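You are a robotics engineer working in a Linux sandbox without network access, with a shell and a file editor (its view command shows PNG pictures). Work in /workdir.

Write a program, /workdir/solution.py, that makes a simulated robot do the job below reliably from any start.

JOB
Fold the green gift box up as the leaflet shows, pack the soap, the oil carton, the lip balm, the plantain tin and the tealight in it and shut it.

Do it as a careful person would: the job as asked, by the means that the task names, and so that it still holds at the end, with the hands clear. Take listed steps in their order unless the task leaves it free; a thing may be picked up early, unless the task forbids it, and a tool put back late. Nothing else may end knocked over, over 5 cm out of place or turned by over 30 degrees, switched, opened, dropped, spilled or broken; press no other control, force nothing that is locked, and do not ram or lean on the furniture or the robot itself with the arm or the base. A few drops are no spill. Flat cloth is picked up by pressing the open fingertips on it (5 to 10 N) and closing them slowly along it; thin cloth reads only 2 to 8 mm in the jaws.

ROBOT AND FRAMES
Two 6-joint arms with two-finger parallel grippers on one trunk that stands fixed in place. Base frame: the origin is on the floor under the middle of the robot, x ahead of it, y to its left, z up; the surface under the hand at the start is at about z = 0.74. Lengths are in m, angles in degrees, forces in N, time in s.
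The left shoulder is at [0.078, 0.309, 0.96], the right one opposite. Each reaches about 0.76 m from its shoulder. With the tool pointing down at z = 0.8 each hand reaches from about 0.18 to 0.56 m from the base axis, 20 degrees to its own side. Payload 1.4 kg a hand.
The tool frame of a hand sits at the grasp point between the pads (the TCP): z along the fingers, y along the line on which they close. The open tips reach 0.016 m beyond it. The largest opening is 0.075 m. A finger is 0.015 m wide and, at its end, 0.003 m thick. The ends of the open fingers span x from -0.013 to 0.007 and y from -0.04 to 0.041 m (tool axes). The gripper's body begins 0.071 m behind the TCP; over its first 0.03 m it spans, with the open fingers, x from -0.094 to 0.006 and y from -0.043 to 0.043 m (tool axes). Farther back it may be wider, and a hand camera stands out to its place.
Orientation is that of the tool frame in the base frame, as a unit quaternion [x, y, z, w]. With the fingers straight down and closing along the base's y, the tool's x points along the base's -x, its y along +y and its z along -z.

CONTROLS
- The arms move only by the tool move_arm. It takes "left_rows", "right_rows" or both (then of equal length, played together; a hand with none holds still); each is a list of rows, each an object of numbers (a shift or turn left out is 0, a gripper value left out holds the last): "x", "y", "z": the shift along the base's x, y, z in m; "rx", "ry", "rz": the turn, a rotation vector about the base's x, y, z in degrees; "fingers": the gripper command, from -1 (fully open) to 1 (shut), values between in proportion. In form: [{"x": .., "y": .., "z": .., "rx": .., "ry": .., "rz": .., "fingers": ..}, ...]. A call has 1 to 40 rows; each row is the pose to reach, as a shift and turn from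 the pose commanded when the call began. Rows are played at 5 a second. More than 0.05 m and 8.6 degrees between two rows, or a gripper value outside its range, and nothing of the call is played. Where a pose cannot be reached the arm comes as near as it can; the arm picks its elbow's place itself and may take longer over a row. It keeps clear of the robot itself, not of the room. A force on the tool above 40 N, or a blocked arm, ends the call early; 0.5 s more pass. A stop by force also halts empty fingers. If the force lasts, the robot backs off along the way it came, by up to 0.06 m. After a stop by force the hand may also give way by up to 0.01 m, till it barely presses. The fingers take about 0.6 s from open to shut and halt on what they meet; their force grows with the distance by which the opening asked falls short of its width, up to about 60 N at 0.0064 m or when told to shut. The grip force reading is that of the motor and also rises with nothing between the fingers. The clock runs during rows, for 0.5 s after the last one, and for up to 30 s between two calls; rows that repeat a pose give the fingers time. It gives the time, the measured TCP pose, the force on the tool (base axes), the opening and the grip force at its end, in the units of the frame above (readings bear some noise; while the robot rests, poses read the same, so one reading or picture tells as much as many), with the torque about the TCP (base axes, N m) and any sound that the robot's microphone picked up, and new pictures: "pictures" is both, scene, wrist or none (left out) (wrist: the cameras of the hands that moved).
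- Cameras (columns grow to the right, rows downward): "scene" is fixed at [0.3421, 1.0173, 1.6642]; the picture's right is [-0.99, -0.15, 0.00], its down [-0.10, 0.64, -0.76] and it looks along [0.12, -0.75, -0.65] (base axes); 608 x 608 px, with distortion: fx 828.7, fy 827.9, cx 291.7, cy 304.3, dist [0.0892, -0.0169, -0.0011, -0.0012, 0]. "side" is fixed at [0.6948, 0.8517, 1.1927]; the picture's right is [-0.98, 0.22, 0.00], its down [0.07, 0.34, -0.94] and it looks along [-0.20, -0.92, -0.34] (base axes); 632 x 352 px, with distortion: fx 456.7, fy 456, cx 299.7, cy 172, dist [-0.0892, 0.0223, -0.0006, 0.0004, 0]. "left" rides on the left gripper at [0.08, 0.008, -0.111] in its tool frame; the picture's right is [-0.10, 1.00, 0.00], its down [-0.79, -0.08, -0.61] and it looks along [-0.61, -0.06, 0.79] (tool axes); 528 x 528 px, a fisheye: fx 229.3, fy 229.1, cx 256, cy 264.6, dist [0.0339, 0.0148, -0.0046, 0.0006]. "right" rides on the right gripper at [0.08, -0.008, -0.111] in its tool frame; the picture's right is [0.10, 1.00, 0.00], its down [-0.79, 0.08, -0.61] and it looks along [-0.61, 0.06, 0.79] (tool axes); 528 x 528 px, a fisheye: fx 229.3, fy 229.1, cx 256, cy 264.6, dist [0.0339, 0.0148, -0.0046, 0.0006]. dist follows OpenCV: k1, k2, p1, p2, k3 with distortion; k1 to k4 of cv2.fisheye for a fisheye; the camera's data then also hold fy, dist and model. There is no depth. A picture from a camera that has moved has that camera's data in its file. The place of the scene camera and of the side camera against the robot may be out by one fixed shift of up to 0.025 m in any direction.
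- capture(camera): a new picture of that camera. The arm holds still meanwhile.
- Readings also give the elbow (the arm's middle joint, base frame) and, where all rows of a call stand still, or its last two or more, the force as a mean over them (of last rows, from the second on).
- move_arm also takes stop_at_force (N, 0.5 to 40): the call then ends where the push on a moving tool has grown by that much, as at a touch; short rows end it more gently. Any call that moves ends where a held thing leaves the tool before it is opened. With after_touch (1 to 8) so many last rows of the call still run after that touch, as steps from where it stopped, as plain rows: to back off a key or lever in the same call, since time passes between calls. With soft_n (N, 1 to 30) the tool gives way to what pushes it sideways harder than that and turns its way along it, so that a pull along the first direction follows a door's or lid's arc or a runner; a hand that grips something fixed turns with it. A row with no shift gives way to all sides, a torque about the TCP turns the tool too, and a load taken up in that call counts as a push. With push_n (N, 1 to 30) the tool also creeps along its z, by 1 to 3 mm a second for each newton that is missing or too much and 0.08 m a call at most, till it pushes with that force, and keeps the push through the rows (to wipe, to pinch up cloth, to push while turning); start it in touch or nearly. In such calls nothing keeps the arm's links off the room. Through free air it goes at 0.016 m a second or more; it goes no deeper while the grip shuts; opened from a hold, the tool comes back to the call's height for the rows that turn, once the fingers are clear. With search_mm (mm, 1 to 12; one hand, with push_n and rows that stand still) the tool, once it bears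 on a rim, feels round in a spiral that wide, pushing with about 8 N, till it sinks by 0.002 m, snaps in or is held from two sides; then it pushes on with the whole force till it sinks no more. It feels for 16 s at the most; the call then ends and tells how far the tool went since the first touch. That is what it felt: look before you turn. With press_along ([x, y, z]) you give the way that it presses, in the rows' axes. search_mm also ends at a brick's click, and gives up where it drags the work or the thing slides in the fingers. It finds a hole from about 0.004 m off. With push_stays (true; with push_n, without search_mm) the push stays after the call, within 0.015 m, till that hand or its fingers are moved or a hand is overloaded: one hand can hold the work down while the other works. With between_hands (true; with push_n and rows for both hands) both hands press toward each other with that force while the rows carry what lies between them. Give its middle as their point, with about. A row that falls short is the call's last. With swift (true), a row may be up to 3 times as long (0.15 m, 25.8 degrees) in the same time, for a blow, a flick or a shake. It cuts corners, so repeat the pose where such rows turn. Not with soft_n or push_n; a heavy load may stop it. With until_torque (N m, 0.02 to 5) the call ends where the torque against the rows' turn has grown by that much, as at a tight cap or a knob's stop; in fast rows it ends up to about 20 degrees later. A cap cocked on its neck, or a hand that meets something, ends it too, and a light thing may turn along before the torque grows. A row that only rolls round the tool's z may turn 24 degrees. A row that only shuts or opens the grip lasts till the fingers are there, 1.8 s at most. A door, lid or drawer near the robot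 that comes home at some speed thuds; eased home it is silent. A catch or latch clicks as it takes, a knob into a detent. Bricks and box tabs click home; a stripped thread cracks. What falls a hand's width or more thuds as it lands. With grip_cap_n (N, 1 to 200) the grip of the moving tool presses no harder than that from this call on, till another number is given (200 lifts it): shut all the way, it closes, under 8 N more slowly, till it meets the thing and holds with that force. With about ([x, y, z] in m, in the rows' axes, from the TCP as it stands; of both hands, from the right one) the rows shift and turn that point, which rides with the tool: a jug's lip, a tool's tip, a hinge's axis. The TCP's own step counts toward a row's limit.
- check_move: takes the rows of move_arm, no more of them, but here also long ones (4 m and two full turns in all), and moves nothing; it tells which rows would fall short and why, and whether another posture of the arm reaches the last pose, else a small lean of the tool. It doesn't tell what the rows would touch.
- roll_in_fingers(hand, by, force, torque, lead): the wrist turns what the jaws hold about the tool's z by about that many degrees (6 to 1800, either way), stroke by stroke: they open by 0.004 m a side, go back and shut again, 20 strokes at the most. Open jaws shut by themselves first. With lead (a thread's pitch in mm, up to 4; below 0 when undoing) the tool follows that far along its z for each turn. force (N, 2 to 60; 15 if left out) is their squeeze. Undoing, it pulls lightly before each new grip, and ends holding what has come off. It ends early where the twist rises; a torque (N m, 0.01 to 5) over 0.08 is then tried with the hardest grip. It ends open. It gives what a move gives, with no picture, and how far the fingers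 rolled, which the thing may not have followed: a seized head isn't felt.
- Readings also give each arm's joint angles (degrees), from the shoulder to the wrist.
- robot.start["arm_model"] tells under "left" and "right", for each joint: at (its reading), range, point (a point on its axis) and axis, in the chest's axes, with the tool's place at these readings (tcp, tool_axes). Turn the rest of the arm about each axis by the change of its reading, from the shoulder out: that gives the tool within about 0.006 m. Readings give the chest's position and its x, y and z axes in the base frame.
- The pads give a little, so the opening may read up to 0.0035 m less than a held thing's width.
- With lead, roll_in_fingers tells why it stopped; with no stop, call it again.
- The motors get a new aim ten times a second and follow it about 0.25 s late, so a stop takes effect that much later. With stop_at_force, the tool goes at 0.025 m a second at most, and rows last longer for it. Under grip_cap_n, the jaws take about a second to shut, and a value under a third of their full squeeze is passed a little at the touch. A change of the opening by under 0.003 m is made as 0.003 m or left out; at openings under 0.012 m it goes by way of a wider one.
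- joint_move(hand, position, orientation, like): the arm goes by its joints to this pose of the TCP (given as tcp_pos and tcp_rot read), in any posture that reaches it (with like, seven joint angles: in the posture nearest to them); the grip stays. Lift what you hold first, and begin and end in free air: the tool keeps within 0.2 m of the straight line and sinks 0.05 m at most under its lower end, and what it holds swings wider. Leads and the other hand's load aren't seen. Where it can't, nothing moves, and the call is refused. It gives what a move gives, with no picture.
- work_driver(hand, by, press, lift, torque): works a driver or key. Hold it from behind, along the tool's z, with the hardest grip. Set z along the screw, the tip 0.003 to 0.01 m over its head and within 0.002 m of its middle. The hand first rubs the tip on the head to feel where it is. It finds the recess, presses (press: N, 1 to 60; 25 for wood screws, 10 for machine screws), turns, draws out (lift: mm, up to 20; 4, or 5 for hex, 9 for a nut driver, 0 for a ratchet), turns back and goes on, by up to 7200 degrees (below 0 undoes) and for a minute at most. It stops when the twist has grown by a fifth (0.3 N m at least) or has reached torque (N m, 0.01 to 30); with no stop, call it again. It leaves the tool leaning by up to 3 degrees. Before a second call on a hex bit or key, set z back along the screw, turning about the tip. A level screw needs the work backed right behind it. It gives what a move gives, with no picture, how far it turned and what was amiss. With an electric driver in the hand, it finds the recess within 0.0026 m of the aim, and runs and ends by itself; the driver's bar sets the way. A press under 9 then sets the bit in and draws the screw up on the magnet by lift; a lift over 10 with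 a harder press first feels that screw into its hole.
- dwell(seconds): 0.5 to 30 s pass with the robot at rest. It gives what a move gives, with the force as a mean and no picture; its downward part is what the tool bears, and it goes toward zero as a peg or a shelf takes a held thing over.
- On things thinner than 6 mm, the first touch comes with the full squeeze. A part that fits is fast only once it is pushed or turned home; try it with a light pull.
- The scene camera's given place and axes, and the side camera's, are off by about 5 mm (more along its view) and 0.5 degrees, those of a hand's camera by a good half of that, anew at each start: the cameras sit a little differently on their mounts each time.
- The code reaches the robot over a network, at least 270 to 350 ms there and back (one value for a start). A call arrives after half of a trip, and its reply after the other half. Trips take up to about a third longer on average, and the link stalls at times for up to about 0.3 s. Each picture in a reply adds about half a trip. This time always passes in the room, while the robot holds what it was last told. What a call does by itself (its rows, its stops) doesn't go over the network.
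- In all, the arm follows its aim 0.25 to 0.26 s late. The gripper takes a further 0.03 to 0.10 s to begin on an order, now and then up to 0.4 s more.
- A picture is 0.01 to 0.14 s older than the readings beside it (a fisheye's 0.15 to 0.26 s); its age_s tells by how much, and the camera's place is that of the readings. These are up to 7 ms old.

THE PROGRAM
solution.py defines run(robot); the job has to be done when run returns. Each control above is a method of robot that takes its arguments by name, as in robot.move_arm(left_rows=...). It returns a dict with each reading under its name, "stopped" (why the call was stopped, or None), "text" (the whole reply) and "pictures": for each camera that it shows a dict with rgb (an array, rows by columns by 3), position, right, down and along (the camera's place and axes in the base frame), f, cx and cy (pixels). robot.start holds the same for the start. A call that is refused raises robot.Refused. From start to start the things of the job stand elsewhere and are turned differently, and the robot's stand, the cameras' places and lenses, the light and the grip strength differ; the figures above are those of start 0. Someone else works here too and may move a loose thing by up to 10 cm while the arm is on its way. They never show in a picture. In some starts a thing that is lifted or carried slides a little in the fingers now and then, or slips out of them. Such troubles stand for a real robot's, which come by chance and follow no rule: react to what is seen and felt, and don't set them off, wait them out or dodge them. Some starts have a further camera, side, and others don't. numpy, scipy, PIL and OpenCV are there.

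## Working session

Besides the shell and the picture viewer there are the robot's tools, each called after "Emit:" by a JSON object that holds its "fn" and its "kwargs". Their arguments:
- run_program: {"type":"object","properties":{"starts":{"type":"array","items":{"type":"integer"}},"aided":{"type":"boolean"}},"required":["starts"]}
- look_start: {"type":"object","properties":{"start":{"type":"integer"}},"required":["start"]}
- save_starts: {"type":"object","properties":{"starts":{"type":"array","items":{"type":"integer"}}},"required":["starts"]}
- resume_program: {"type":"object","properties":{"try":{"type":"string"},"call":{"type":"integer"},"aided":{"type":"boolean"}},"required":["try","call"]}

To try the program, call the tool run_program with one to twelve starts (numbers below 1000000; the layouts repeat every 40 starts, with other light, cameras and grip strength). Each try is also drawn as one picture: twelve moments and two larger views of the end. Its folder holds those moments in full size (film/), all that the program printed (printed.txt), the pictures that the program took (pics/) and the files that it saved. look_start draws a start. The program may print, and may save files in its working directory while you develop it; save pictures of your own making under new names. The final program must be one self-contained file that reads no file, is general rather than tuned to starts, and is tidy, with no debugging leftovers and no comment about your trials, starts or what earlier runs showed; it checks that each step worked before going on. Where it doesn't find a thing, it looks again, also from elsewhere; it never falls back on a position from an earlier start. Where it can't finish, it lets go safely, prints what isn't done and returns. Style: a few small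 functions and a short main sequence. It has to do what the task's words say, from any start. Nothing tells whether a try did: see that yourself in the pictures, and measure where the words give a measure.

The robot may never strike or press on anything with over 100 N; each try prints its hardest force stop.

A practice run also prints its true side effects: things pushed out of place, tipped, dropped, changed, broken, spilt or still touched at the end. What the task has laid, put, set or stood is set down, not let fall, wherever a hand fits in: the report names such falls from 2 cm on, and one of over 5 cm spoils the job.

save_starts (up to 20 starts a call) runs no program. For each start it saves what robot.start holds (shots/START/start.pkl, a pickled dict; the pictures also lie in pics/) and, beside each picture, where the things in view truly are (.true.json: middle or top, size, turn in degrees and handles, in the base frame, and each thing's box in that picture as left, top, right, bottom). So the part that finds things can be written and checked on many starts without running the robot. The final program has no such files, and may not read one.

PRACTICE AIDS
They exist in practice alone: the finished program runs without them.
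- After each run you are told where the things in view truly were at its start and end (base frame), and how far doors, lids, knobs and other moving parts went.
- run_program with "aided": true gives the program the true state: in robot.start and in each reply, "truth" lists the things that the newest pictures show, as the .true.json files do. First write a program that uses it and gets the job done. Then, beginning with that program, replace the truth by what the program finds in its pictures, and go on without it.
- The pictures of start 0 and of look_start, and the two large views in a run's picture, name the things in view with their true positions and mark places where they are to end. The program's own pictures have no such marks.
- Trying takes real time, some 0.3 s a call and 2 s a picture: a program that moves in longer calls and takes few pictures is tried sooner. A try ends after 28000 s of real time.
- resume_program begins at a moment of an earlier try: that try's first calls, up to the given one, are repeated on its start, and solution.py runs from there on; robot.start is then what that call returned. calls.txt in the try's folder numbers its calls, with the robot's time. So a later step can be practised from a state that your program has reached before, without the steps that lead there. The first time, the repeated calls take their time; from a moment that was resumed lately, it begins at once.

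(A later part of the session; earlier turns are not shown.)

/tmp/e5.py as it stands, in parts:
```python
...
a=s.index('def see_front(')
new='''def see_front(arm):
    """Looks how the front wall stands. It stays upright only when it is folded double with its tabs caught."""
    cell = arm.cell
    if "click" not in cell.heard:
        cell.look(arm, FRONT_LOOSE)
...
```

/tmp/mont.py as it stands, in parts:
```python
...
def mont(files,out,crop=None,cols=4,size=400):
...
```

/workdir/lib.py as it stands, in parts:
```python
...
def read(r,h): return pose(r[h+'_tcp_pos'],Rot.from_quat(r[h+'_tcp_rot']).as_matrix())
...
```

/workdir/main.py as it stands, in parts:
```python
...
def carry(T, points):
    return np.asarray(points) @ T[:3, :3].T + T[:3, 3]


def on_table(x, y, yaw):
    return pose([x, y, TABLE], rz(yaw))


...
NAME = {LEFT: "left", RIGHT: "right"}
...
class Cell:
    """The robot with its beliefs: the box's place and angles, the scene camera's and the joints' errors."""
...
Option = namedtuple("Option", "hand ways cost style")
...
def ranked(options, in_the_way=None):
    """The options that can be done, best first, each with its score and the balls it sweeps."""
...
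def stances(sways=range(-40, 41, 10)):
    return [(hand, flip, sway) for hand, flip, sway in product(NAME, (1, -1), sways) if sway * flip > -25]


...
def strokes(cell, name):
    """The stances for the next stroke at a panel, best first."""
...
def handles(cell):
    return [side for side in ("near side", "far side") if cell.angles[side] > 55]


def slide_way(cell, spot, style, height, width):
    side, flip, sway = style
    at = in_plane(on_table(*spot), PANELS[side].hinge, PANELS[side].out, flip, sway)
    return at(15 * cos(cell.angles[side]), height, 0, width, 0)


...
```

View /tmp/a.png

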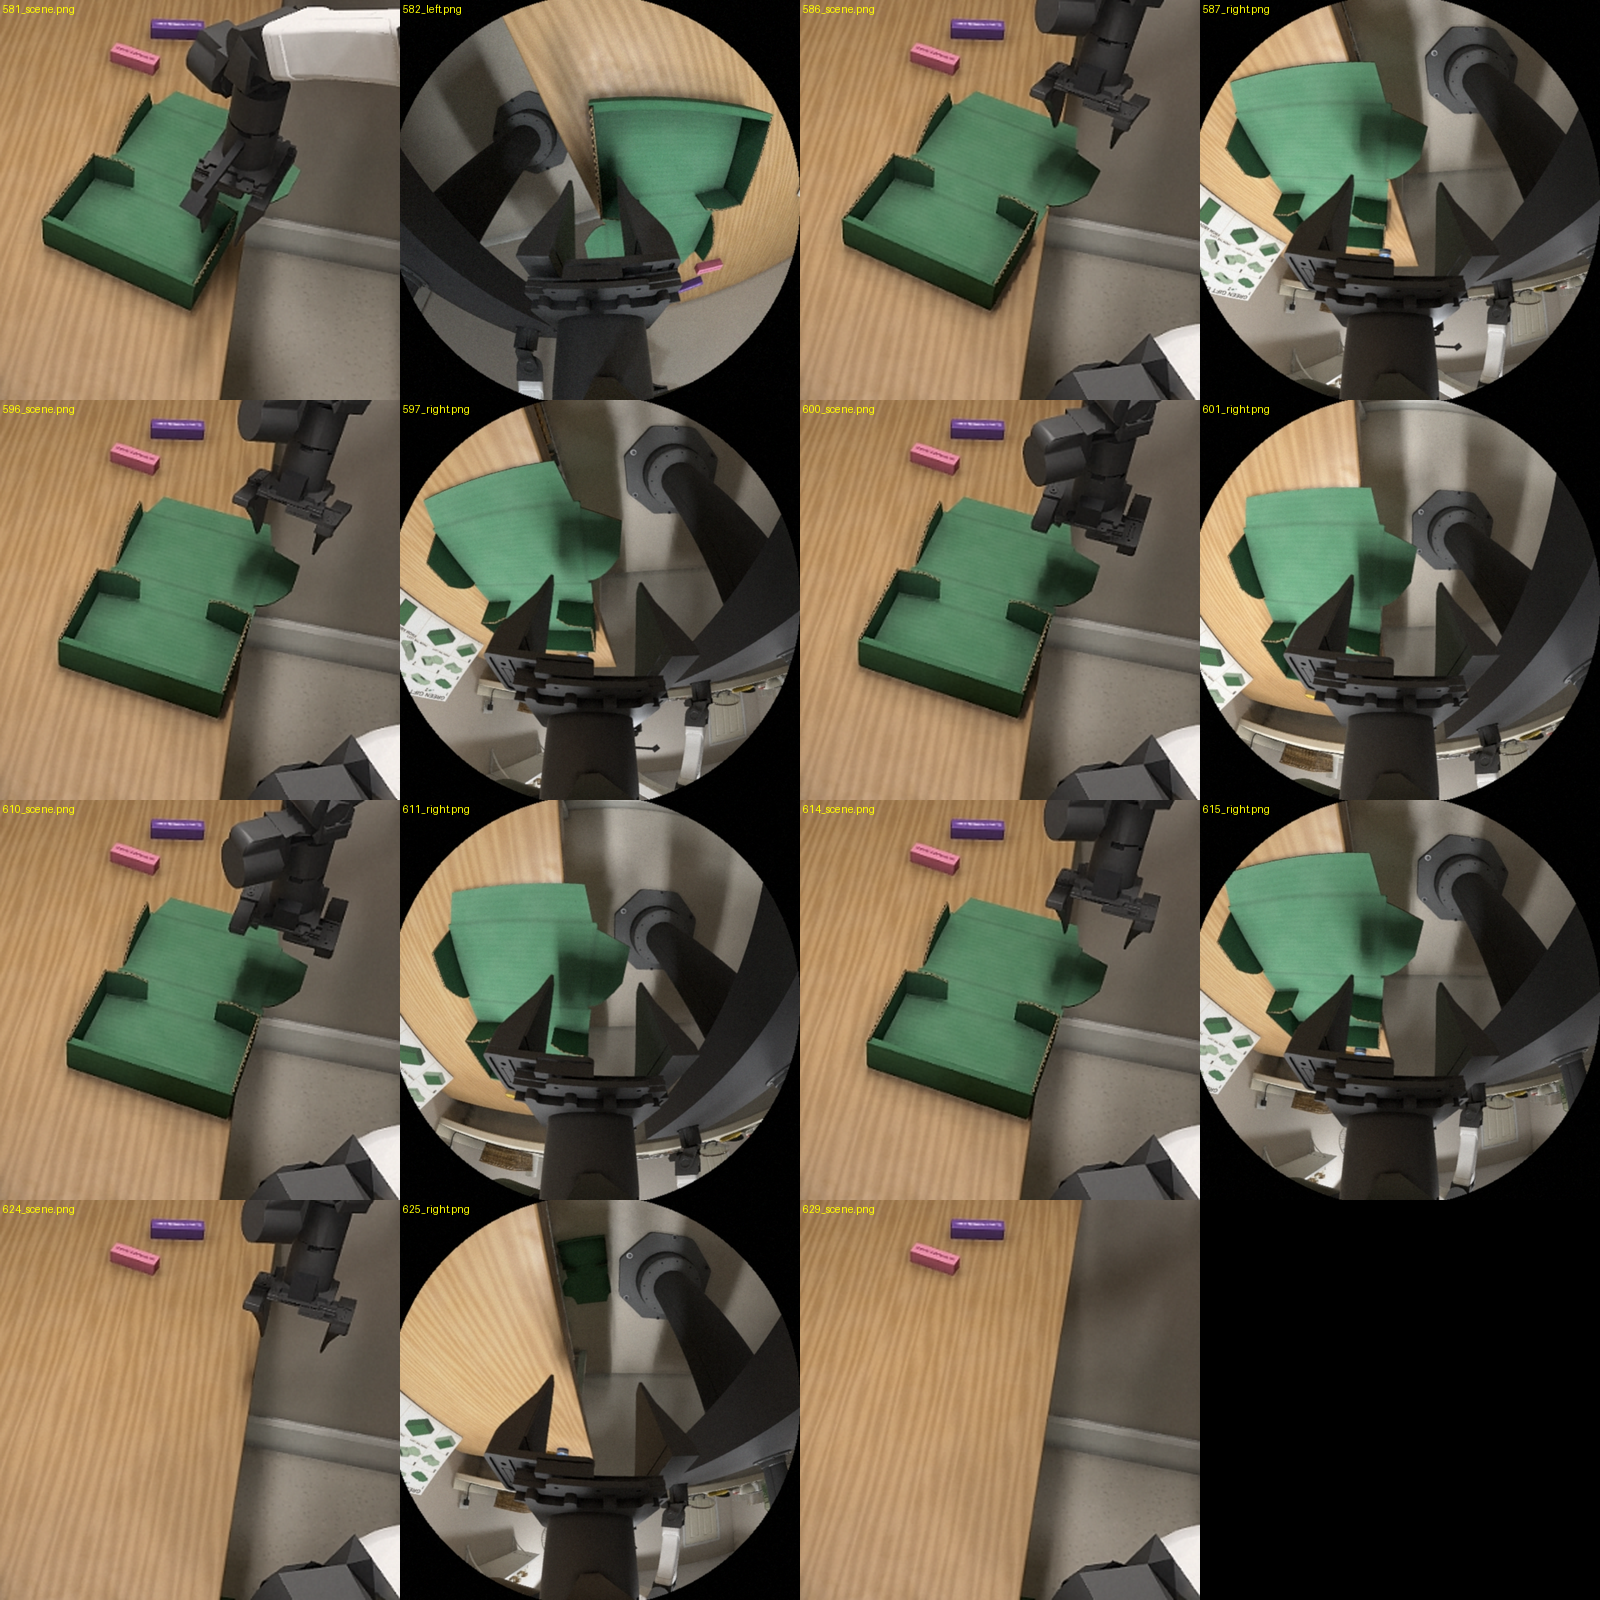

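```bash
cd /workdir; cat replay.py | head -40; sed -n '/^class Picture/,/^def /p' src/2_vision.py; grep -n "TABLE =" src/1_base.py; for f in runs/08[89]_start15 runs/089_start55 runs/091_start55 runs/089_start9 runs/091_start54 runs/091_start75; do echo $f; grep -E '^(S|X)' $f/log.txt | cut -c1-60 | tr '\n' '|' | sed -E 's/S [0-9]+ t[0-9]+ //g; s/\) [^|]*/)/g'; echo; done; ls shots | tr '\n' ' '
```

```text
"""offline replay of the looks of a run"""
import sys,glob,pickle,copy,cv2,numpy as np
sys.path.insert(0,'/workdir')
import main as M
np.set_printoptions(precision=1,suppress=True,linewidth=220)
def load(run):
    d=glob.glob(f'/workdir/runs/{run}*')[0]; L=pickle.load(open(d+'/looks.pkl','rb'))
    files=sorted((f for f in glob.glob(d+'/pics/*.png') if not f.split('/')[-1].startswith('000')),key=lambda f:int(f.split('/')[-1].split('_')[0]))
    gains={}
    for cam in ('scene','left','right'):
        first=next((l for l in L for c in l['cams'] if c[1]==cam),None)
        if first:
            c=[c for c in first['cams'] if c[1]==cam][0]
            gains[cam]=M.white_balance(M.Picture({**c[0],'rgb':cv2.imread(files[c[2]-1])[...,::-1]}))
    for l in L: l['files']=[files[k-1] for _,_,k in l['cams']]; l['gains']=l['before'][0].get('gains',gains)
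    return L
def pictures(l): return [M.Picture({**c,'rgb':cv2.imread(f)[...,::-1]},l['gains'][cam]) for (c,cam,_),f in zip(l['cams'],l['files'])]
def cell_of(l):
    d,arms=copy.deepcopy(l['before']); c=M.Cell.__new__(M.Cell); c.__dict__.update(d,arms={})
    for h,a in arms.items(): c.arms[h]=M.Arm.__new__(M.Arm); c.arms[h].__dict__.update(a,cell=c,adrift=False)
    return c
def look(c,l):
    c.reply=l['reply']; P=pictures(l); c.call=lambda *a,**k: c.reply; c.capture=lambda cam: P[0] if cam=='scene' else P[1]
    for a in c.arms.values(): a.adrift=False
    return c.look(c.arms[l['hand']] if l['hand'] else None,*[M.choices(g) if isinstance(g,dict) else g for g in l['loose']],**l.get('kw',{}))
def draw(views,c,path,scale=1.5):
    ims=[]
    for p,cam in views:
        im=cv2.resize(np.uint8(p.rgb[...,::-1]),None,fx=scale,fy=scale)
        poses=np.linalg.inv(cam)@c.box()@M.panel_poses(c.angles)
        pts,own,px,n=M.green_edges(p,poses,list(M.INDEX.values()))
        for q in px: cv2.circle(im,tuple(np.int32(np.round((q+.5)*scale-.5))),1,(0,0,255),-1)
        ims.append(im)
    h=max(i.shape[0] for i in ims); cv2.imwrite(path,np.hstack([np.pad(i,((0,h-i.shape[0]),(0,0),(0,0))) for i in ims]))
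def bad(c,l): return ' '.join('%s:%.0f/%.0f'%(k,v,l['ang'][k]) for k,v in c.angles.items() if k in l['ang'] and abs(v-l['ang'][k])>3.5)
class Picture:
    """A camera's picture with its lens. Points and rays are in the camera's frame."""

    def __init__(self, data, gains=1):
        u, _, vt = np.linalg.svd(np.c_[data["right"], data["down"], data["along"]])
        self.pose = pose(1000 * np.array(data["position"]), u @ vt)
        self.focal, self.centre = np.array([data["f"], data["fy"]]), np.array([data["cx"], data["cy"]])
        self.dist, self.fisheye = np.array(data["dist"]), data["model"] == "fisheye"
        self.rgb = cv2.GaussianBlur(np.float32(data["rgb"] * gains), (0, 0), 0.7)
        red, green, blue = self.rgb.transpose(2, 0, 1)
        self.value = self.rgb.max(2)
        self.green = (green - red) / (green + red + 20)
        self.card = np.float32((self.green > 0.06) & (green > blue)) - ((self.green < -0.05) & (self.value > 45))

    def bent(self, r):
        """How far from the picture's middle the lens puts what an ideal one puts at r."""
        terms = self.dist[:4] if self.fisheye else self.dist[:2]
        return r * (1 + sum(k * r ** (2 * n + 2) for n, k in enumerate(terms)))

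    def project(self, P):
        side = np.hypot(P[..., 0], P[..., 1]) + 1e-9
        r = self.bent(np.arctan2(side, P[..., 2]) if self.fisheye else side / P[..., 2])
        return self.centre + self.focal * P[..., :2] * (r / side)[..., None]

    def rays(self, pixels):
        flat = (pixels - self.centre) / self.focal
        seen = r = np.linalg.norm(flat, axis=-1, keepdims=True) + 1e-9
        for _ in range(12):
            r = r * seen / self.bent(r)
        off = r if self.fisheye else np.arctan(r)
        return np.concatenate([flat / seen * np.sin(off), np.cos(off)], -1)

    def pixels(self, stride):
        rows, columns = self.value.shape
        return np.mgrid[:columns:stride, :rows:stride].reshape(2, -1).T


def sample(layer, pixels):
18:TABLE = 740.0
runs/088_start15
survey box(524 43 -13)|slide [459.9   0.    0. ] box(456 6 0)|crease near side box(458 6 -1)|slide [479.9   0.  -15. ] box(477 5 -15)|slide [479.9   0.  -15. ] box(478 7 -15)|crease near wing box(482 6 -13)|
runs/089_start55
clear_way [array([442.,  10.,  20.]), array([382., |slide [442.  10.  20.] box(435 17 19)|crease near side box(435 18 19)|slide [382.  10.  20.] box(380 11 20)|crease far side box(368 0 21)|clear_way [array([377.,   0.,   0.]), array([460.|slide [377.   0.   0.] box(372 4 -1)|turn_ear far front ear box(372 4 0)|turn_ear near front ear box(372 4 0)|turn_ear far back ear box(371 4 -1)|turn_ear near back ear box(371 4 -1)|clear_way [array([377.,   0.,   0.]), array([460.|
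runs/091_start55
clear_way [array([442.,  10.,  20.]), array([382., |slide [442.  10.  20.] box(436 16 19)|crease near side box(436 17 19)|slide [382.  10.  20.] box(379 14 20)|crease far side box(375 9 20)|clear_way [array([380.,   0.,   0.]), array([460.|slide [380.   0.   0.] box(375 2 -1)|turn_ear far front ear box(376 3 -1)|turn_ear near front ear box(374 3 0)|turn_ear far back ear box(374 3 0)|turn_ear near back ear box(374 3 0)|clear_way [array([380.,   0.,   0.]), array([460.|slide [380.   0.   0.] box(373 2 0)|slide [380.   0.   0.] box(376 0 0)|crease top box(381 8 -1)|raise_wall front box(391 21 -1)|
runs/089_start9
clear_way [array([445.6,  10. ,  20. ]), array([385|slide [445.6  10.   20. ] box(442 11 20)|crease near side box(442 12 19)|slide [385.6  10.   20. ] box(386 10 20)|crease far side box(376 -2 20)|clear_way [array([380.6,   0. ,   0. ]), array([4|slide [380.6   0.    0. ] box(381 3 0)|turn_ear far front ear box(381 3 0)|turn_ear near front ear box(380 4 1)|turn_ear far back ear box(378 3 0)|turn_ear near back ear box(379 3 0)|clear_way [array([380.6,   0. ,   0. ]), array([4|slide [380.6   0.    0. ] box(378 -3 0)|crease top box(380 -7 -2)|raise_wall front box(383 -3 -2)|lock_front box(389 2 -5)|clear_way [array([380.6,   0. ,   0. ]), array([|crease far wing box(387 3 -5)|slide [483.6   0.  -15. ] box(485 -1 -15)|crease near wing box(488 -2 -12)|crease flap box(488 12 -14)|slide [463.6   0.    0. ] box(464 4 0)|raise_wall back box(472 0 0)|stand_back [463.6   0.    0. ] box(472 0 0)|pack soap box(472 1 0)|pack oil carton box(472 0 0)|pack lip balm box(472 0 0)|pack plantain tin box(472 0 0)|pack tealight box(472 0 0)|pack oil carton box(472 0 0)|tuck_lid [463.6   0.    0. ] box(469 7 0)|
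runs/091_start54
clear_way [array([436.3,  10. ,  20. ]), array([37|slide [436.3  10.   20. ] box(433 8 20)|crease near side box(433 9 19)|slide [376.3  10.   20. ] box(376 11 20)|crease far side box(360 -1 21)|clear_way [array([374.3,   0. ,   0. ]), array([4|slide [374.3   0.    0. ] box(370 -1 -1)|turn_ear far front ear box(371 -1 -1)|turn_ear near front ear box(371 -1 -1)|turn_ear far back ear box(371 -1 -1)|turn_ear near back ear box(371 -1 -1)|clear_way [array([374.3,   0. ,   0. ]), array([4|crease top box(369 5 2)|raise_wall front box(372 10 2)|lock_front box(374 12 2)|clear_way [array([374.3,   0. ,   0. ]), array([|crease far wing box(372 15 1)|slide [474.3   0.  -15. ] box(476 1 -15)|crease near wing box(480 1 -12)|crease flap box(475 21 -13)|slide [454.3   0.    0. ] box(455 5 0)|raise_wall back box(462 1 1)|stand_back [454.3   0.    0. ] box(462 1 1)|pack soap box(462 2 1)|pack oil carton box(477 12 0)|pack lip balm box(477 12 0)|pack plantain tin box(477 12 0)|
runs/091_start75
clear_way [array([427.5,  10. ,  20. ]), array([367|slide [427.5  10.   20. ] box(424 11 20)|crease near side box(423 11 20)|slide [367.5  10.   20. ] box(365 11 19)|crease far side box(361 7 20)|clear_way [array([370,   0,   0]), array([445.5, |slide [370   0   0] box(366 -1 -1)|turn_ear far front ear box(366 0 -1)|turn_ear near front ear box(366 0 -1)|turn_ear far back ear box(366 0 -1)|turn_ear near back ear box(366 0 -1)|clear_way [array([370,   0,   0]), array([445.5, |slide [370   0   0] box(367 -1 0)|crease top box(370 7 -1)|raise_wall front box(374 12 -1)|lock_front box(404 43 -2)|clear_way [array([370,   0,   0]), array([465.5,|crease far wing box(391 54 -7)|slide [465.5   0.  -15. ] box(464 2 -15)|crease near wing box(456 1 -14)|crease flap box(449 0 -16)|slide [445.5   0.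    0. ] box(446 6 -1)|raise_wall back box(453 1 0)|stand_back [445.5   0.    0. ] box(453 1 0)|pack soap box(453 4 0)|pack oil carton box(432 -3 -2)|pack lip balm box(432 -3 -2)|pack plantain tin box(432 -3 -2)|pack tealight box(432 -3 -2)|
0 1 10 11 12 13 14 15 16 17 18 19 2 20 21 22 23 24 25 26 27 28 29 3 30 31 32 33 34 35 36 37 38 39 4 5 6 7 8 9 
```

```bash
cd /workdir; cat src/6_pack.py
```

```text
# ---------------------------------------------------------------- packing

GRIP = 15


def things_to_pack():
    """Each with its colour, its length, width and height, and its place in the box."""
    return [Thing("soap", "yellow", (70, 44, 21), (49, 16)),
            Thing("oil carton", "purple", (84, 23, 22), (42, -32)),
            Thing("lip balm", "pink", (74, 23, 22), (-46, -32)),
            Thing("plantain tin", "blue", (40, 40, 19), (-15, 16)),
            Thing("tealight", "yellow", (38, 38, 17), (-65, 16))]


def notice(thing, views, floor=0):
    """Updates a thing's place from the best of some pictures, if one shows it. Near hand cameras count most."""
    seen = [(fit - picture.fisheye * (np.linalg.norm(camera[:2, 3] - spot[:2]) / 1200 - 0.2), fit, spot)
            for picture, camera in views for fit, spot in thing.sightings(picture, camera, floor)]
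    seen = [entry for entry in seen if min(entry[:2]) > 0.6]
    if seen:
        thing.spot = max(seen, key=lambda entry: entry[0])[2]
    return bool(seen)


def has_moved(thing, views, floor=0):
    """Like notice, for pictures from afar: a small change is put down to them, and the place is kept."""
    before = thing.spot
    if notice(thing, views, floor) and np.linalg.norm((thing.spot - before)[:2]) < 18:
        thing.spot = before
    return thing.spot is not before


def search(cell, things):
    """Looks for things, from more places if need be."""
    for x, y in ((280, 450), (380, 300), (420, 480), (360, 20)):
        cell.park()
        views = []
        for hand, arm in cell.arms.items():
            arm.travel(Way(pose([x, -y * hand, 960], rz(-30 * hand) @ DOWN), OPEN))
            views += cell.look(arm)
            arm.park()
        things = [thing for thing in things if not notice(thing, views)]
        if not things:
            return
    raise Failed(f"the {things[0].name} is nowhere to be seen")


def grip_at(spot, sway):
    """Ways that have the pads round a thing at a spot, some height above it."""
    at = in_plane(on_table(*spot), (0, 0), 90, -1, sway)
    return lambda height, width: Way(at(0, 11 + height, 0, width, 0).pose @ pose([0, 0, 8]), width)


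def best_grip(cell, thing, goal):
    """The hand, the turn of the grip and the tool's sway that suit both a thing's place and its goal, or None."""
    turns = range(0, 360, 20) if thing.round else (0, 180)
    options = [Option(hand, [grip_at(spot, sway)(height, thing.width + spare) for height in (0, 70)
                             for spot, spare in ((thing.spot + [0, 0, turn], 20), (goal, 8))],
                      0.3 * abs(sway) + 0.03 * abs((thing.spot[2] + turn - goal[2] + 180) % 360 - 180), (turn, sway))
               for hand, turn, sway in product(NAME, turns, range(-30, 31, 10))]
    found = ranked(options, obstacles(cell, [thing.name])) + ranked(options)
    for _, option, _ in found[:80]:
        if not any(way.pose[0, 3] < 320 and cell.arms[option.hand].meets_body(way) for way in option.ways[::2]):
            return option
    return None


def holding(arm, thing):
    return abs(arm.width() - thing.width + 1) < 5


def floor_at(cell, spot):
    """How far above the table a thing lies at a spot."""
    u, v, _ = carry(np.linalg.inv(cell.box()), [*spot[:2], TABLE])
    return CARD if abs(u) < 100 and abs(v) < 66 else 0


def take(cell, thing, goal):
    """Picks a thing up. Returns the arm and the tool's sway."""
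    for _ in range(6):
        option, planned, floor = best_grip(cell, thing, goal), thing.spot, floor_at(cell, thing.spot)
        if not option:
            raise Failed(f"the {thing.name} is out of reach")
        arm, (turn, sway), wide = cell.arms[option.hand], option.style, thing.width + (12 if floor else 20)
        cell.arms[-arm.hand].park()
        arm.travel(grip_at(planned + [0, 0, turn], sway)(70, OPEN))
        if not notice(thing, cell.look(arm)[1:], floor):
            search(cell, [thing])
            continue
        turned = 0 if thing.round else (thing.spot[2] - planned[2] + 90) % 180 - 90
        if np.linalg.norm((thing.spot - planned)[:2]) > 20 or abs(turned) > 15:
            continue
        at = grip_at([*thing.spot[:2], planned[2] + turn + turned], sway)
        arm.move(at(55, wide), at(floor + 26, wide), step=12)
        arm.settle()
        arm.move(at(floor, wide), step=8)
        arm.settle()
        arm.move(at(floor, thing.width), at(floor, 0), wait=2, cap=GRIP)
        arm.move(at(floor + 30, 0), step=10, cap=GRIP)
        if holding(arm, thing):
            return arm, sway
        arm.move(at(floor, 0), at(floor, wide), at(60, wide), step=10, cap=GRIP)
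    raise Failed(f"the {thing.name} cannot be picked up")


def slip(arm, thing, view):
    """How far a held thing is off the middle of the pads, less what the hand's picture leaves in doubt."""
    middle = carry(arm.where(), [0, 0, 8])
    fit, spot = max(thing.sightings(*view, middle[2] - TABLE - 11), key=lambda seen: seen[0], default=(0, middle))
    off = spot[:2] - middle[:2]
    size = np.linalg.norm(off)
    return np.r_[off * (1 - 12 * (1 - fit) / size), 0] if fit > 0.5 and 12 * (1 - fit) < size < 35 else np.zeros(3)


def bring(cell, thing, goal):
    """Carries a thing to the spot that goal gives, sets it down and looks where it is."""
    arm, sway = take(cell, thing, goal())
    off = np.zeros(3)
    for _ in range(3):
        with suppress(Blocked):
            arm.travel(grip_at(goal(), sway)(70, 0), cap=GRIP)
            off = slip(arm, thing, cell.look(arm)[1])
            break
        arm.way = arm.way._replace(width=0)
    at, wide, floor = grip_at(goal() - off, sway), thing.width + 9, floor_at(cell, goal())
    if holding(arm, thing):
        for height in (floor + 28, floor + 5):
            arm.move(at(height, 0), step=8, cap=GRIP)
            arm.settle(cap=GRIP)
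        arm.move(at(floor - 2, 0), wait=1, cap=GRIP)
        arm.move(at(floor - 1, wide), at(floor + 26, wide), at(70, wide), step=10, cap=GRIP)
    arm.move(at(70, OPEN))
    if not notice(thing, cell.look(arm)[1:], floor):
        search(cell, [thing])


def distance(A, B):
    return np.linalg.norm(A[:, None, :2] - B[:, :2], axis=2).min()


def recheck(cell):
    """Finds anew the things that the scene camera shows to have moved."""
    cell.park()
    views = cell.look()
    moved = [thing for thing in cell.things if has_moved(thing, views)]
    if moved:
        search(cell, moved)


def clear_way(cell, stations):
    """Sets aside the things that the blank would meet on its way through some spots."""
    def in_the_way(thing, spot, margin):
        return distance(thing.rim(spot), swept) < margin - 25 or distance(thing.rim(spot), stays) < margin

    recheck(cell)
    route, outline = [cell.spot, *stations], carry(np.linalg.inv(cell.box()), cell.edges())
    swept = np.vstack([carry(on_table(*spot), outline)
                       for a, b in zip(route, route[1:]) for spot in np.linspace(a, b, 6)])
    stays = np.vstack([carry(on_table(*spot), outline) for spot in stations])
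    ys = [thing.spot[1] for thing in cell.things]
    grid = np.mgrid[max(cell.table_edge + 60, 280):550:15, min(ys) - 60:max(ys) + 30:15].reshape(2, -1).T
    for thing in sorted(cell.things, key=lambda thing: -abs(thing.spot[1])):
        for _ in range(3):
            if not in_the_way(thing, thing.spot, 28):
                break
            others = np.vstack([other.rim() for other in cell.things if other is not thing])
            spots = (np.array([x, y, yaw]) for x, y in sorted(grid, key=lambda p: np.hypot(*(p - thing.spot[:2])))
                     for yaw in (thing.spot[2], 0))
            free = next((spot for spot in spots if not in_the_way(thing, spot, 42)
                         and distance(thing.rim(spot), others) > 28 and best_grip(cell, thing, spot)), None)
            if free is None:
                break
            try:
                bring(cell, thing, lambda: free)
            except Blocked:
                cell.back_off()


def is_packed(cell, thing):
    """Whether a thing lies in the box, clear of where the wings and the flap come down."""
    u, v, _ = carry(np.linalg.inv(cell.box()), thing.rim()).T
    return abs(u).max() < 92 and -66 < v.min() and v.max() < 50


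@until(is_packed, 5, "the {.name} is not in the box")
def pack(cell, thing):
    bring(cell, thing, lambda: np.array([*carry(cell.box(), [*thing.slot, 0])[:2], cell.spot[2]]))
```

```bash
cd /workdir; cat > /tmp/st.py <<'E'
import sys; sys.path.insert(0,'/workdir')
import main as M, numpy as np
from multiprocessing import Pool
def cell(spot,nw):
    c=M.Cell.__new__(M.Cell); c.spot=np.array(spot,float); c.things=[]; c.table_edge=0
    c.angles=dict.fromkeys(list(M.PANELS)[1:],0.0)
    c.angles.update({'near side':88,'far side':88,'front':90,'top':85,'inner':95,'far wing':92,'near wing':nw,'near back ear':85,'far back ear':85,'near front ear':90,'far front ear':90}); return c
def f(a):
    hx,y,yaw=a
    off=M.carry(M.on_table(0,0,yaw),[-97,-190,0]); spot=(hx-off[0],y,yaw); out=[]
    for nw in (0,30,85):
        s=M.strokes(cell(spot,nw),'near wing'); out.append('%3.0f%s%+03d/%d'%(s[0][0],M.NAME[s[0][1].hand][0],s[0][1].style[0][3],s[0][1].style[1]) if s else '     -    ')
    c=cell(spot,0)
    found=M.ranked(M.Option(hand,[M.slide_way(c,sp,style,z,30) for z in (25,80) for sp in (np.array([380,0,0.]),np.array(spot))],0.3*abs(sway),style) for side in M.handles(c) for hand,flip,sway in M.stances(range(-20,21,10)) for style in [(side,flip,sway)])
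    return 'hinge%d (%.0f %d %d) '%(hx,*spot)+' '.join(out)+' slide %s'%('%.0f'%found[0][0] if found else '-')
if __name__=='__main__':
    with Pool(8) as p: print('\n'.join(p.map(f,[(hx,y,yaw) for hx in (337,375,405) for yaw in (10,0,-15,-30) for y in (-80,-40,0,50)])))
E
nproc; time python3 /tmp/st.py; python3 - <<'E'
import sys,json,cv2; sys.path.insert(0,'/workdir')
import main as M, numpy as np
print(open('/workdir/runs/106_start215/pics/629_scene.json').read()[:400])
E
```

```text
2
hinge337 (400 -80 10)  20r+00/36  15r+10/36  15r+10/36 slide 28
hinge337 (400 -40 10)  20r+00/36  11r+00/36  11r+00/36 slide 28
hinge337 (400 0 10)  18r+00/36  10r-10/36  10r-10/36 slide 28
hinge337 (400 50 10)  17r-10/36   8r-10/36   8r-10/36 slide 28
hinge337 (434 -80 0)  20r+00/36  14r-10/36  14r-10/36 slide 28
hinge337 (434 -40 0)  20r+00/36  16r-10/36  16r-10/36 slide 28
hinge337 (434 0 0)  19r+00/36  17r-10/36  17r-10/36 slide 28
hinge337 (434 50 0)  18r-10/36  16r-20/36  16r-20/36 slide 28
hinge337 (480 -80 -15)  20r+00/36  18r-10/36  18r-10/36 slide 28
hinge337 (480 -40 -15)  21r-20/45  18r-10/36  18r-10/36 slide 28
hinge337 (480 0 -15)  21r-20/45  18r-10/36  18r-10/36 slide 28
hinge337 (480 50 -15)  21r-20/45  21r-20/45  21r-20/45 slide 28
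hinge337 (516 -80 -30)  26r-10/45  23r-10/45  23r-10/45 slide 28
hinge337 (516 -40 -30)  26r-10/45  26r-10/45  26r-10/45 slide 28
hinge337 (516 0 -30)  26r-10/45  26r-10/45  26r-10/45 slide 28
hinge337 (516 50 -30)  26r-10/45  26r-10/45  26r-10/45 slide 28
hinge375 (438 -80 10)  10r+10/36  -1r+20/36  -1r+20/36 slide 28
hinge375 (438 -40 10)   6r+00/36  -7r+00/36  -7r+00/36 slide 28
hinge375 (438 0 10)   4r-10/36  -8r-20/36  -8r-20/36 slide 28
hinge375 (438 50 10)   3r-10/36  -7r-20/36  -7r-20/36 slide 28
hinge375 (472 -80 0)   9r-10/36  -3r-20/36  -3r-20/36 slide 28
hinge375 (472 -40 0)  11r-10/36   1r-20/36   1r-20/36 slide 28
hinge375 (472 0 0)  12r-10/36   2r-40/36   2r-40/36 slide 28
hinge375 (472 50 0)  14r-30/36   5r-40/36   5r-40/36 slide 28
hinge375 (518 -80 -15)  16r-10/36  14r-30/36  14r-30/36 slide 28
hinge375 (518 -40 -15)  17r-10/36  15r-20/36  15r-20/36 slide 28
hinge375 (518 0 -15)  18r-10/36  16r-20/36  16r-20/36 slide 28
hinge375 (518 50 -15)  18r-10/36  16r-20/36  16r-20/36 slide 28
hinge375 (554 -80 -30)  21r-20/45  20r-20/45  20r-20/45 slide 25
hinge375 (554 -40 -30)  21r-20/45  21r-20/45  21r-20/45 slide 28
hinge375 (554 0 -30)  24r-10/45  21r-20/45  21r-20/45 slide 28
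hinge375 (554 50 -30)  26r-10/45  21r-20/45  21r-20/45 slide 28
hinge405 (468 -80 10)  -1r+20/36      -          -     slide 28
hinge405 (468 -40 10)  -8r+00/36      -          -     slide 28
hinge405 (468 0 10)  -9r-20/36      -          -     slide 28
hinge405 (468 50 10)  -8r-20/36      -          -     slide 28
hinge405 (502 -80 0)  -4r-20/36      -          -     slide 28
hinge405 (502 -40 0)   0r-20/36      -          -     slide 28
hinge405 (502 0 0)   1r-40/36 -11r-20/36 -11r-20/36 slide 28
hinge405 (502 50 0)   6r-40/36  -7r-40/36  -7r-40/36 slide 28
hinge405 (548 -80 -15)  14r-30/36   5r-40/36   5r-40/36 slide 28
hinge405 (548 -40 -15)  14r-30/36  10r-30/36  10r-30/36 slide 25
hinge405 (548 0 -15)  16r-20/36  14r-30/36  14r-30/36 slide 28
hinge405 (548 50 -15)  16r-20/36  14r-30/36  14r-30/36 slide 28
hinge405 (584 -80 -30)  18r-20/45  16r-20/36  16r-20/36 slide 22
hinge405 (584 -40 -30)  21r-20/45  16r-20/36  16r-20/36 slide 22
hinge405 (584 0 -30)  21r-20/45  19r-20/45  19r-20/45 slide 28
hinge405 (584 50 -30)  21r-20/45  21r-20/45  21r-20/45 slide 28
{"position": [0.3828, 0.691, 1.6083], "right": [-0.9706, -0.2405, 0.0], "down": [-0.1761, 0.7106, -0.6812], "along": [0.1638, -0.6612, -0.7321], "f": 651.2, "cx": 291.7, "cy": 304.3, "fy": 650.5, "dist": [0.0892, -0.0169, -0.0011, -0.0012, 0], "model": "radial", "age_s": 0.119}
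real	0m14.701s
user	0m27.258s
sys	0m1.442s
```

```bash
cd /workdir; awk '$2>1775' runs/106_start214/calls.txt | tr '\n' ';' | sed 's/ s move_arm//g'; python3 -c "
import sys,glob; sys.path.insert(0,'/tmp'); from mont import mont
f=sorted(glob.glob('runs/106_start214/pics/*.png'),key=lambda x:int(x.split('/')[-1].split('_')[0]))[-34:]
print([x.split('/')[-1] for x in f])
mont(f[2:22],'/tmp/a.png',(130,170,450,490),cols=5,size=360)
"
```

```text
788 1775.9;789 1777.2 s dwell;790 1777.6 s capture;791 1778.1 s capture;792 1781.6;793 1782.8;794 1784.3;795 1785.5;796 1786.7;797 1789.6;798 1790.8;799 1792.2 s dwell;800 1792.5 s capture;801 1793.0 s capture;802 1798.2;803 1802.3;804 1803.6 s dwell;805 1803.9 s capture;806 1804.5 s capture;807 1811.4;808 1815.2;809 1816.5 s dwell;810 1816.9 s capture;811 1817.4 s capture;812 1820.4;813 1821.7;814 1824.1;815 1828.2;816 1830.3;817 1831.7;818 1833.2;819 1834.8;820 1836.7;821 1838.5;822 1839.8;823 1841.2;824 1842.4;825 1846.2;826 1847.6;827 1849.5;828 1850.8 s dwell;829 1851.1 s capture;830 1851.7 s capture;831 1856.2;832 1857.5 s dwell;833 1857.8 s capture;834 1858.4 s capture;835 1861.9;836 1863.2 s dwell;837 1863.6 s capture;838 1864.1 s capture;839 1867.7;840 1869.0 s dwell;841 1869.3 s capture;842 1869.9 s capture;843 1873.5;844 1874.8 s dwell;845 1875.1 s capture;846 1875.6 s capture;847 1878.9;848 1880.2;849 1881.2;850 1882.7;851 1883.7;852 1885.0;853 1886.0;854 1887.2;855 1888.3;856 1889.5;857 1890.5;858 1891.8;859 1892.8;860 1894.1;861 1895.1;862 1896.4;863 1897.5;864 1899.0;865 1900.1;866 1901.3;867 1902.3;868 1903.7;869 1904.7;870 1906.0;871 1907.4;872 1908.9;873 1911.0;874 1912.8;875 1914.1;876 1915.5;877 1916.8;878 1927.6 s dwell;879 1930.8;880 1936.8;881 1938.4;882 1939.7 s dwell;883 1940.0 s capture;884 1940.6 s capture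;885 1945.3;886 1949.5;887 1950.8 s dwell;888 1951.1 s capture;889 1951.7 s capture;890 1967.6;891 1969.6;892 1973.5;893 1973.8 s capture;894 1978.8;895 1980.1 s dwell;896 1980.5 s capture;897 1981.0 s capture;898 1983.6;899 1984.8;900 1987.3;901 1991.4;902 1993.4;903 1995.0;904 1996.7;905 1998.3;906 2000.0;907 2001.9;908 2003.0;909 2005.8;910 2008.0;911 2010.3;912 2014.0;913 2020.2;914 2020.6 s capture;915 2044.3;916 2045.7 s dwell;917 2046.0 s capture;918 2046.6 s capture;919 2051.2;920 2058.8;921 2060.1;922 2062.5;923 2063.8 s dwell;924 2064.2 s capture;925 2064.7 s capture;926 2071.5;927 2072.8 s dwell;928 2073.1 s capture;929 2073.7 s capture;930 2076.2;931 2077.5;932 2079.9;933 2083.8;934 2085.8;935 2087.3;936 2088.7;937 2090.4;938 2092.0;939 2093.9;940 2095.3;941 2096.6;942 2097.8;943 2101.4;944 2102.8;945 2104.6;946 2105.9 s dwell;947 2106.3 s capture;948 2106.8 s capture;949 2110.3;950 2111.5;951 2112.5;952 2114.0;953 2115.0;954 2116.2;955 2117.3;956 2118.5;957 2119.8;958 2121.0;959 2122.1;960 2123.3;961 2124.5;962 2125.8;963 2126.8;964 2128.0;965 2129.1;966 2130.5;967 2131.6;968 2132.8;969 2133.9;970 2135.2;971 2136.9;972 2138.2;973 2139.2;974 2140.8;975 2141.9;976 2143.7;977 2145.0;978 2146.4;979 2147.7;980 2158.5 s dwell;981 2161.7;982 2166.8;983 2168.6;984 2169.9 s dwell;985 2170.3 s capture;986 2170.8 s capture;987 2174.9;988 2175.3 s capture;['829_left.png', '833_scene.png', '834_left.png', '838_scene.png', '839_left.png', '857_scene.png', '858_left.png', '861_scene.png', '862_left.png', '865_scene.png', '866_left.png', '869_scene.png', '870_left.png', '873_scene.png', '874_left.png', '911_scene.png', '912_left.png', '916_scene.png', '917_left.png', '921_scene.png', '924_scene.png', '925_left.png', '942_scene.png', '945_scene.png', '946_left.png', '952_scene.png',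 '953_left.png', '956_scene.png', '957_left.png', '975_scene.png', '976_left.png', '1013_scene.png', '1014_left.png', '1016_scene.png']
```

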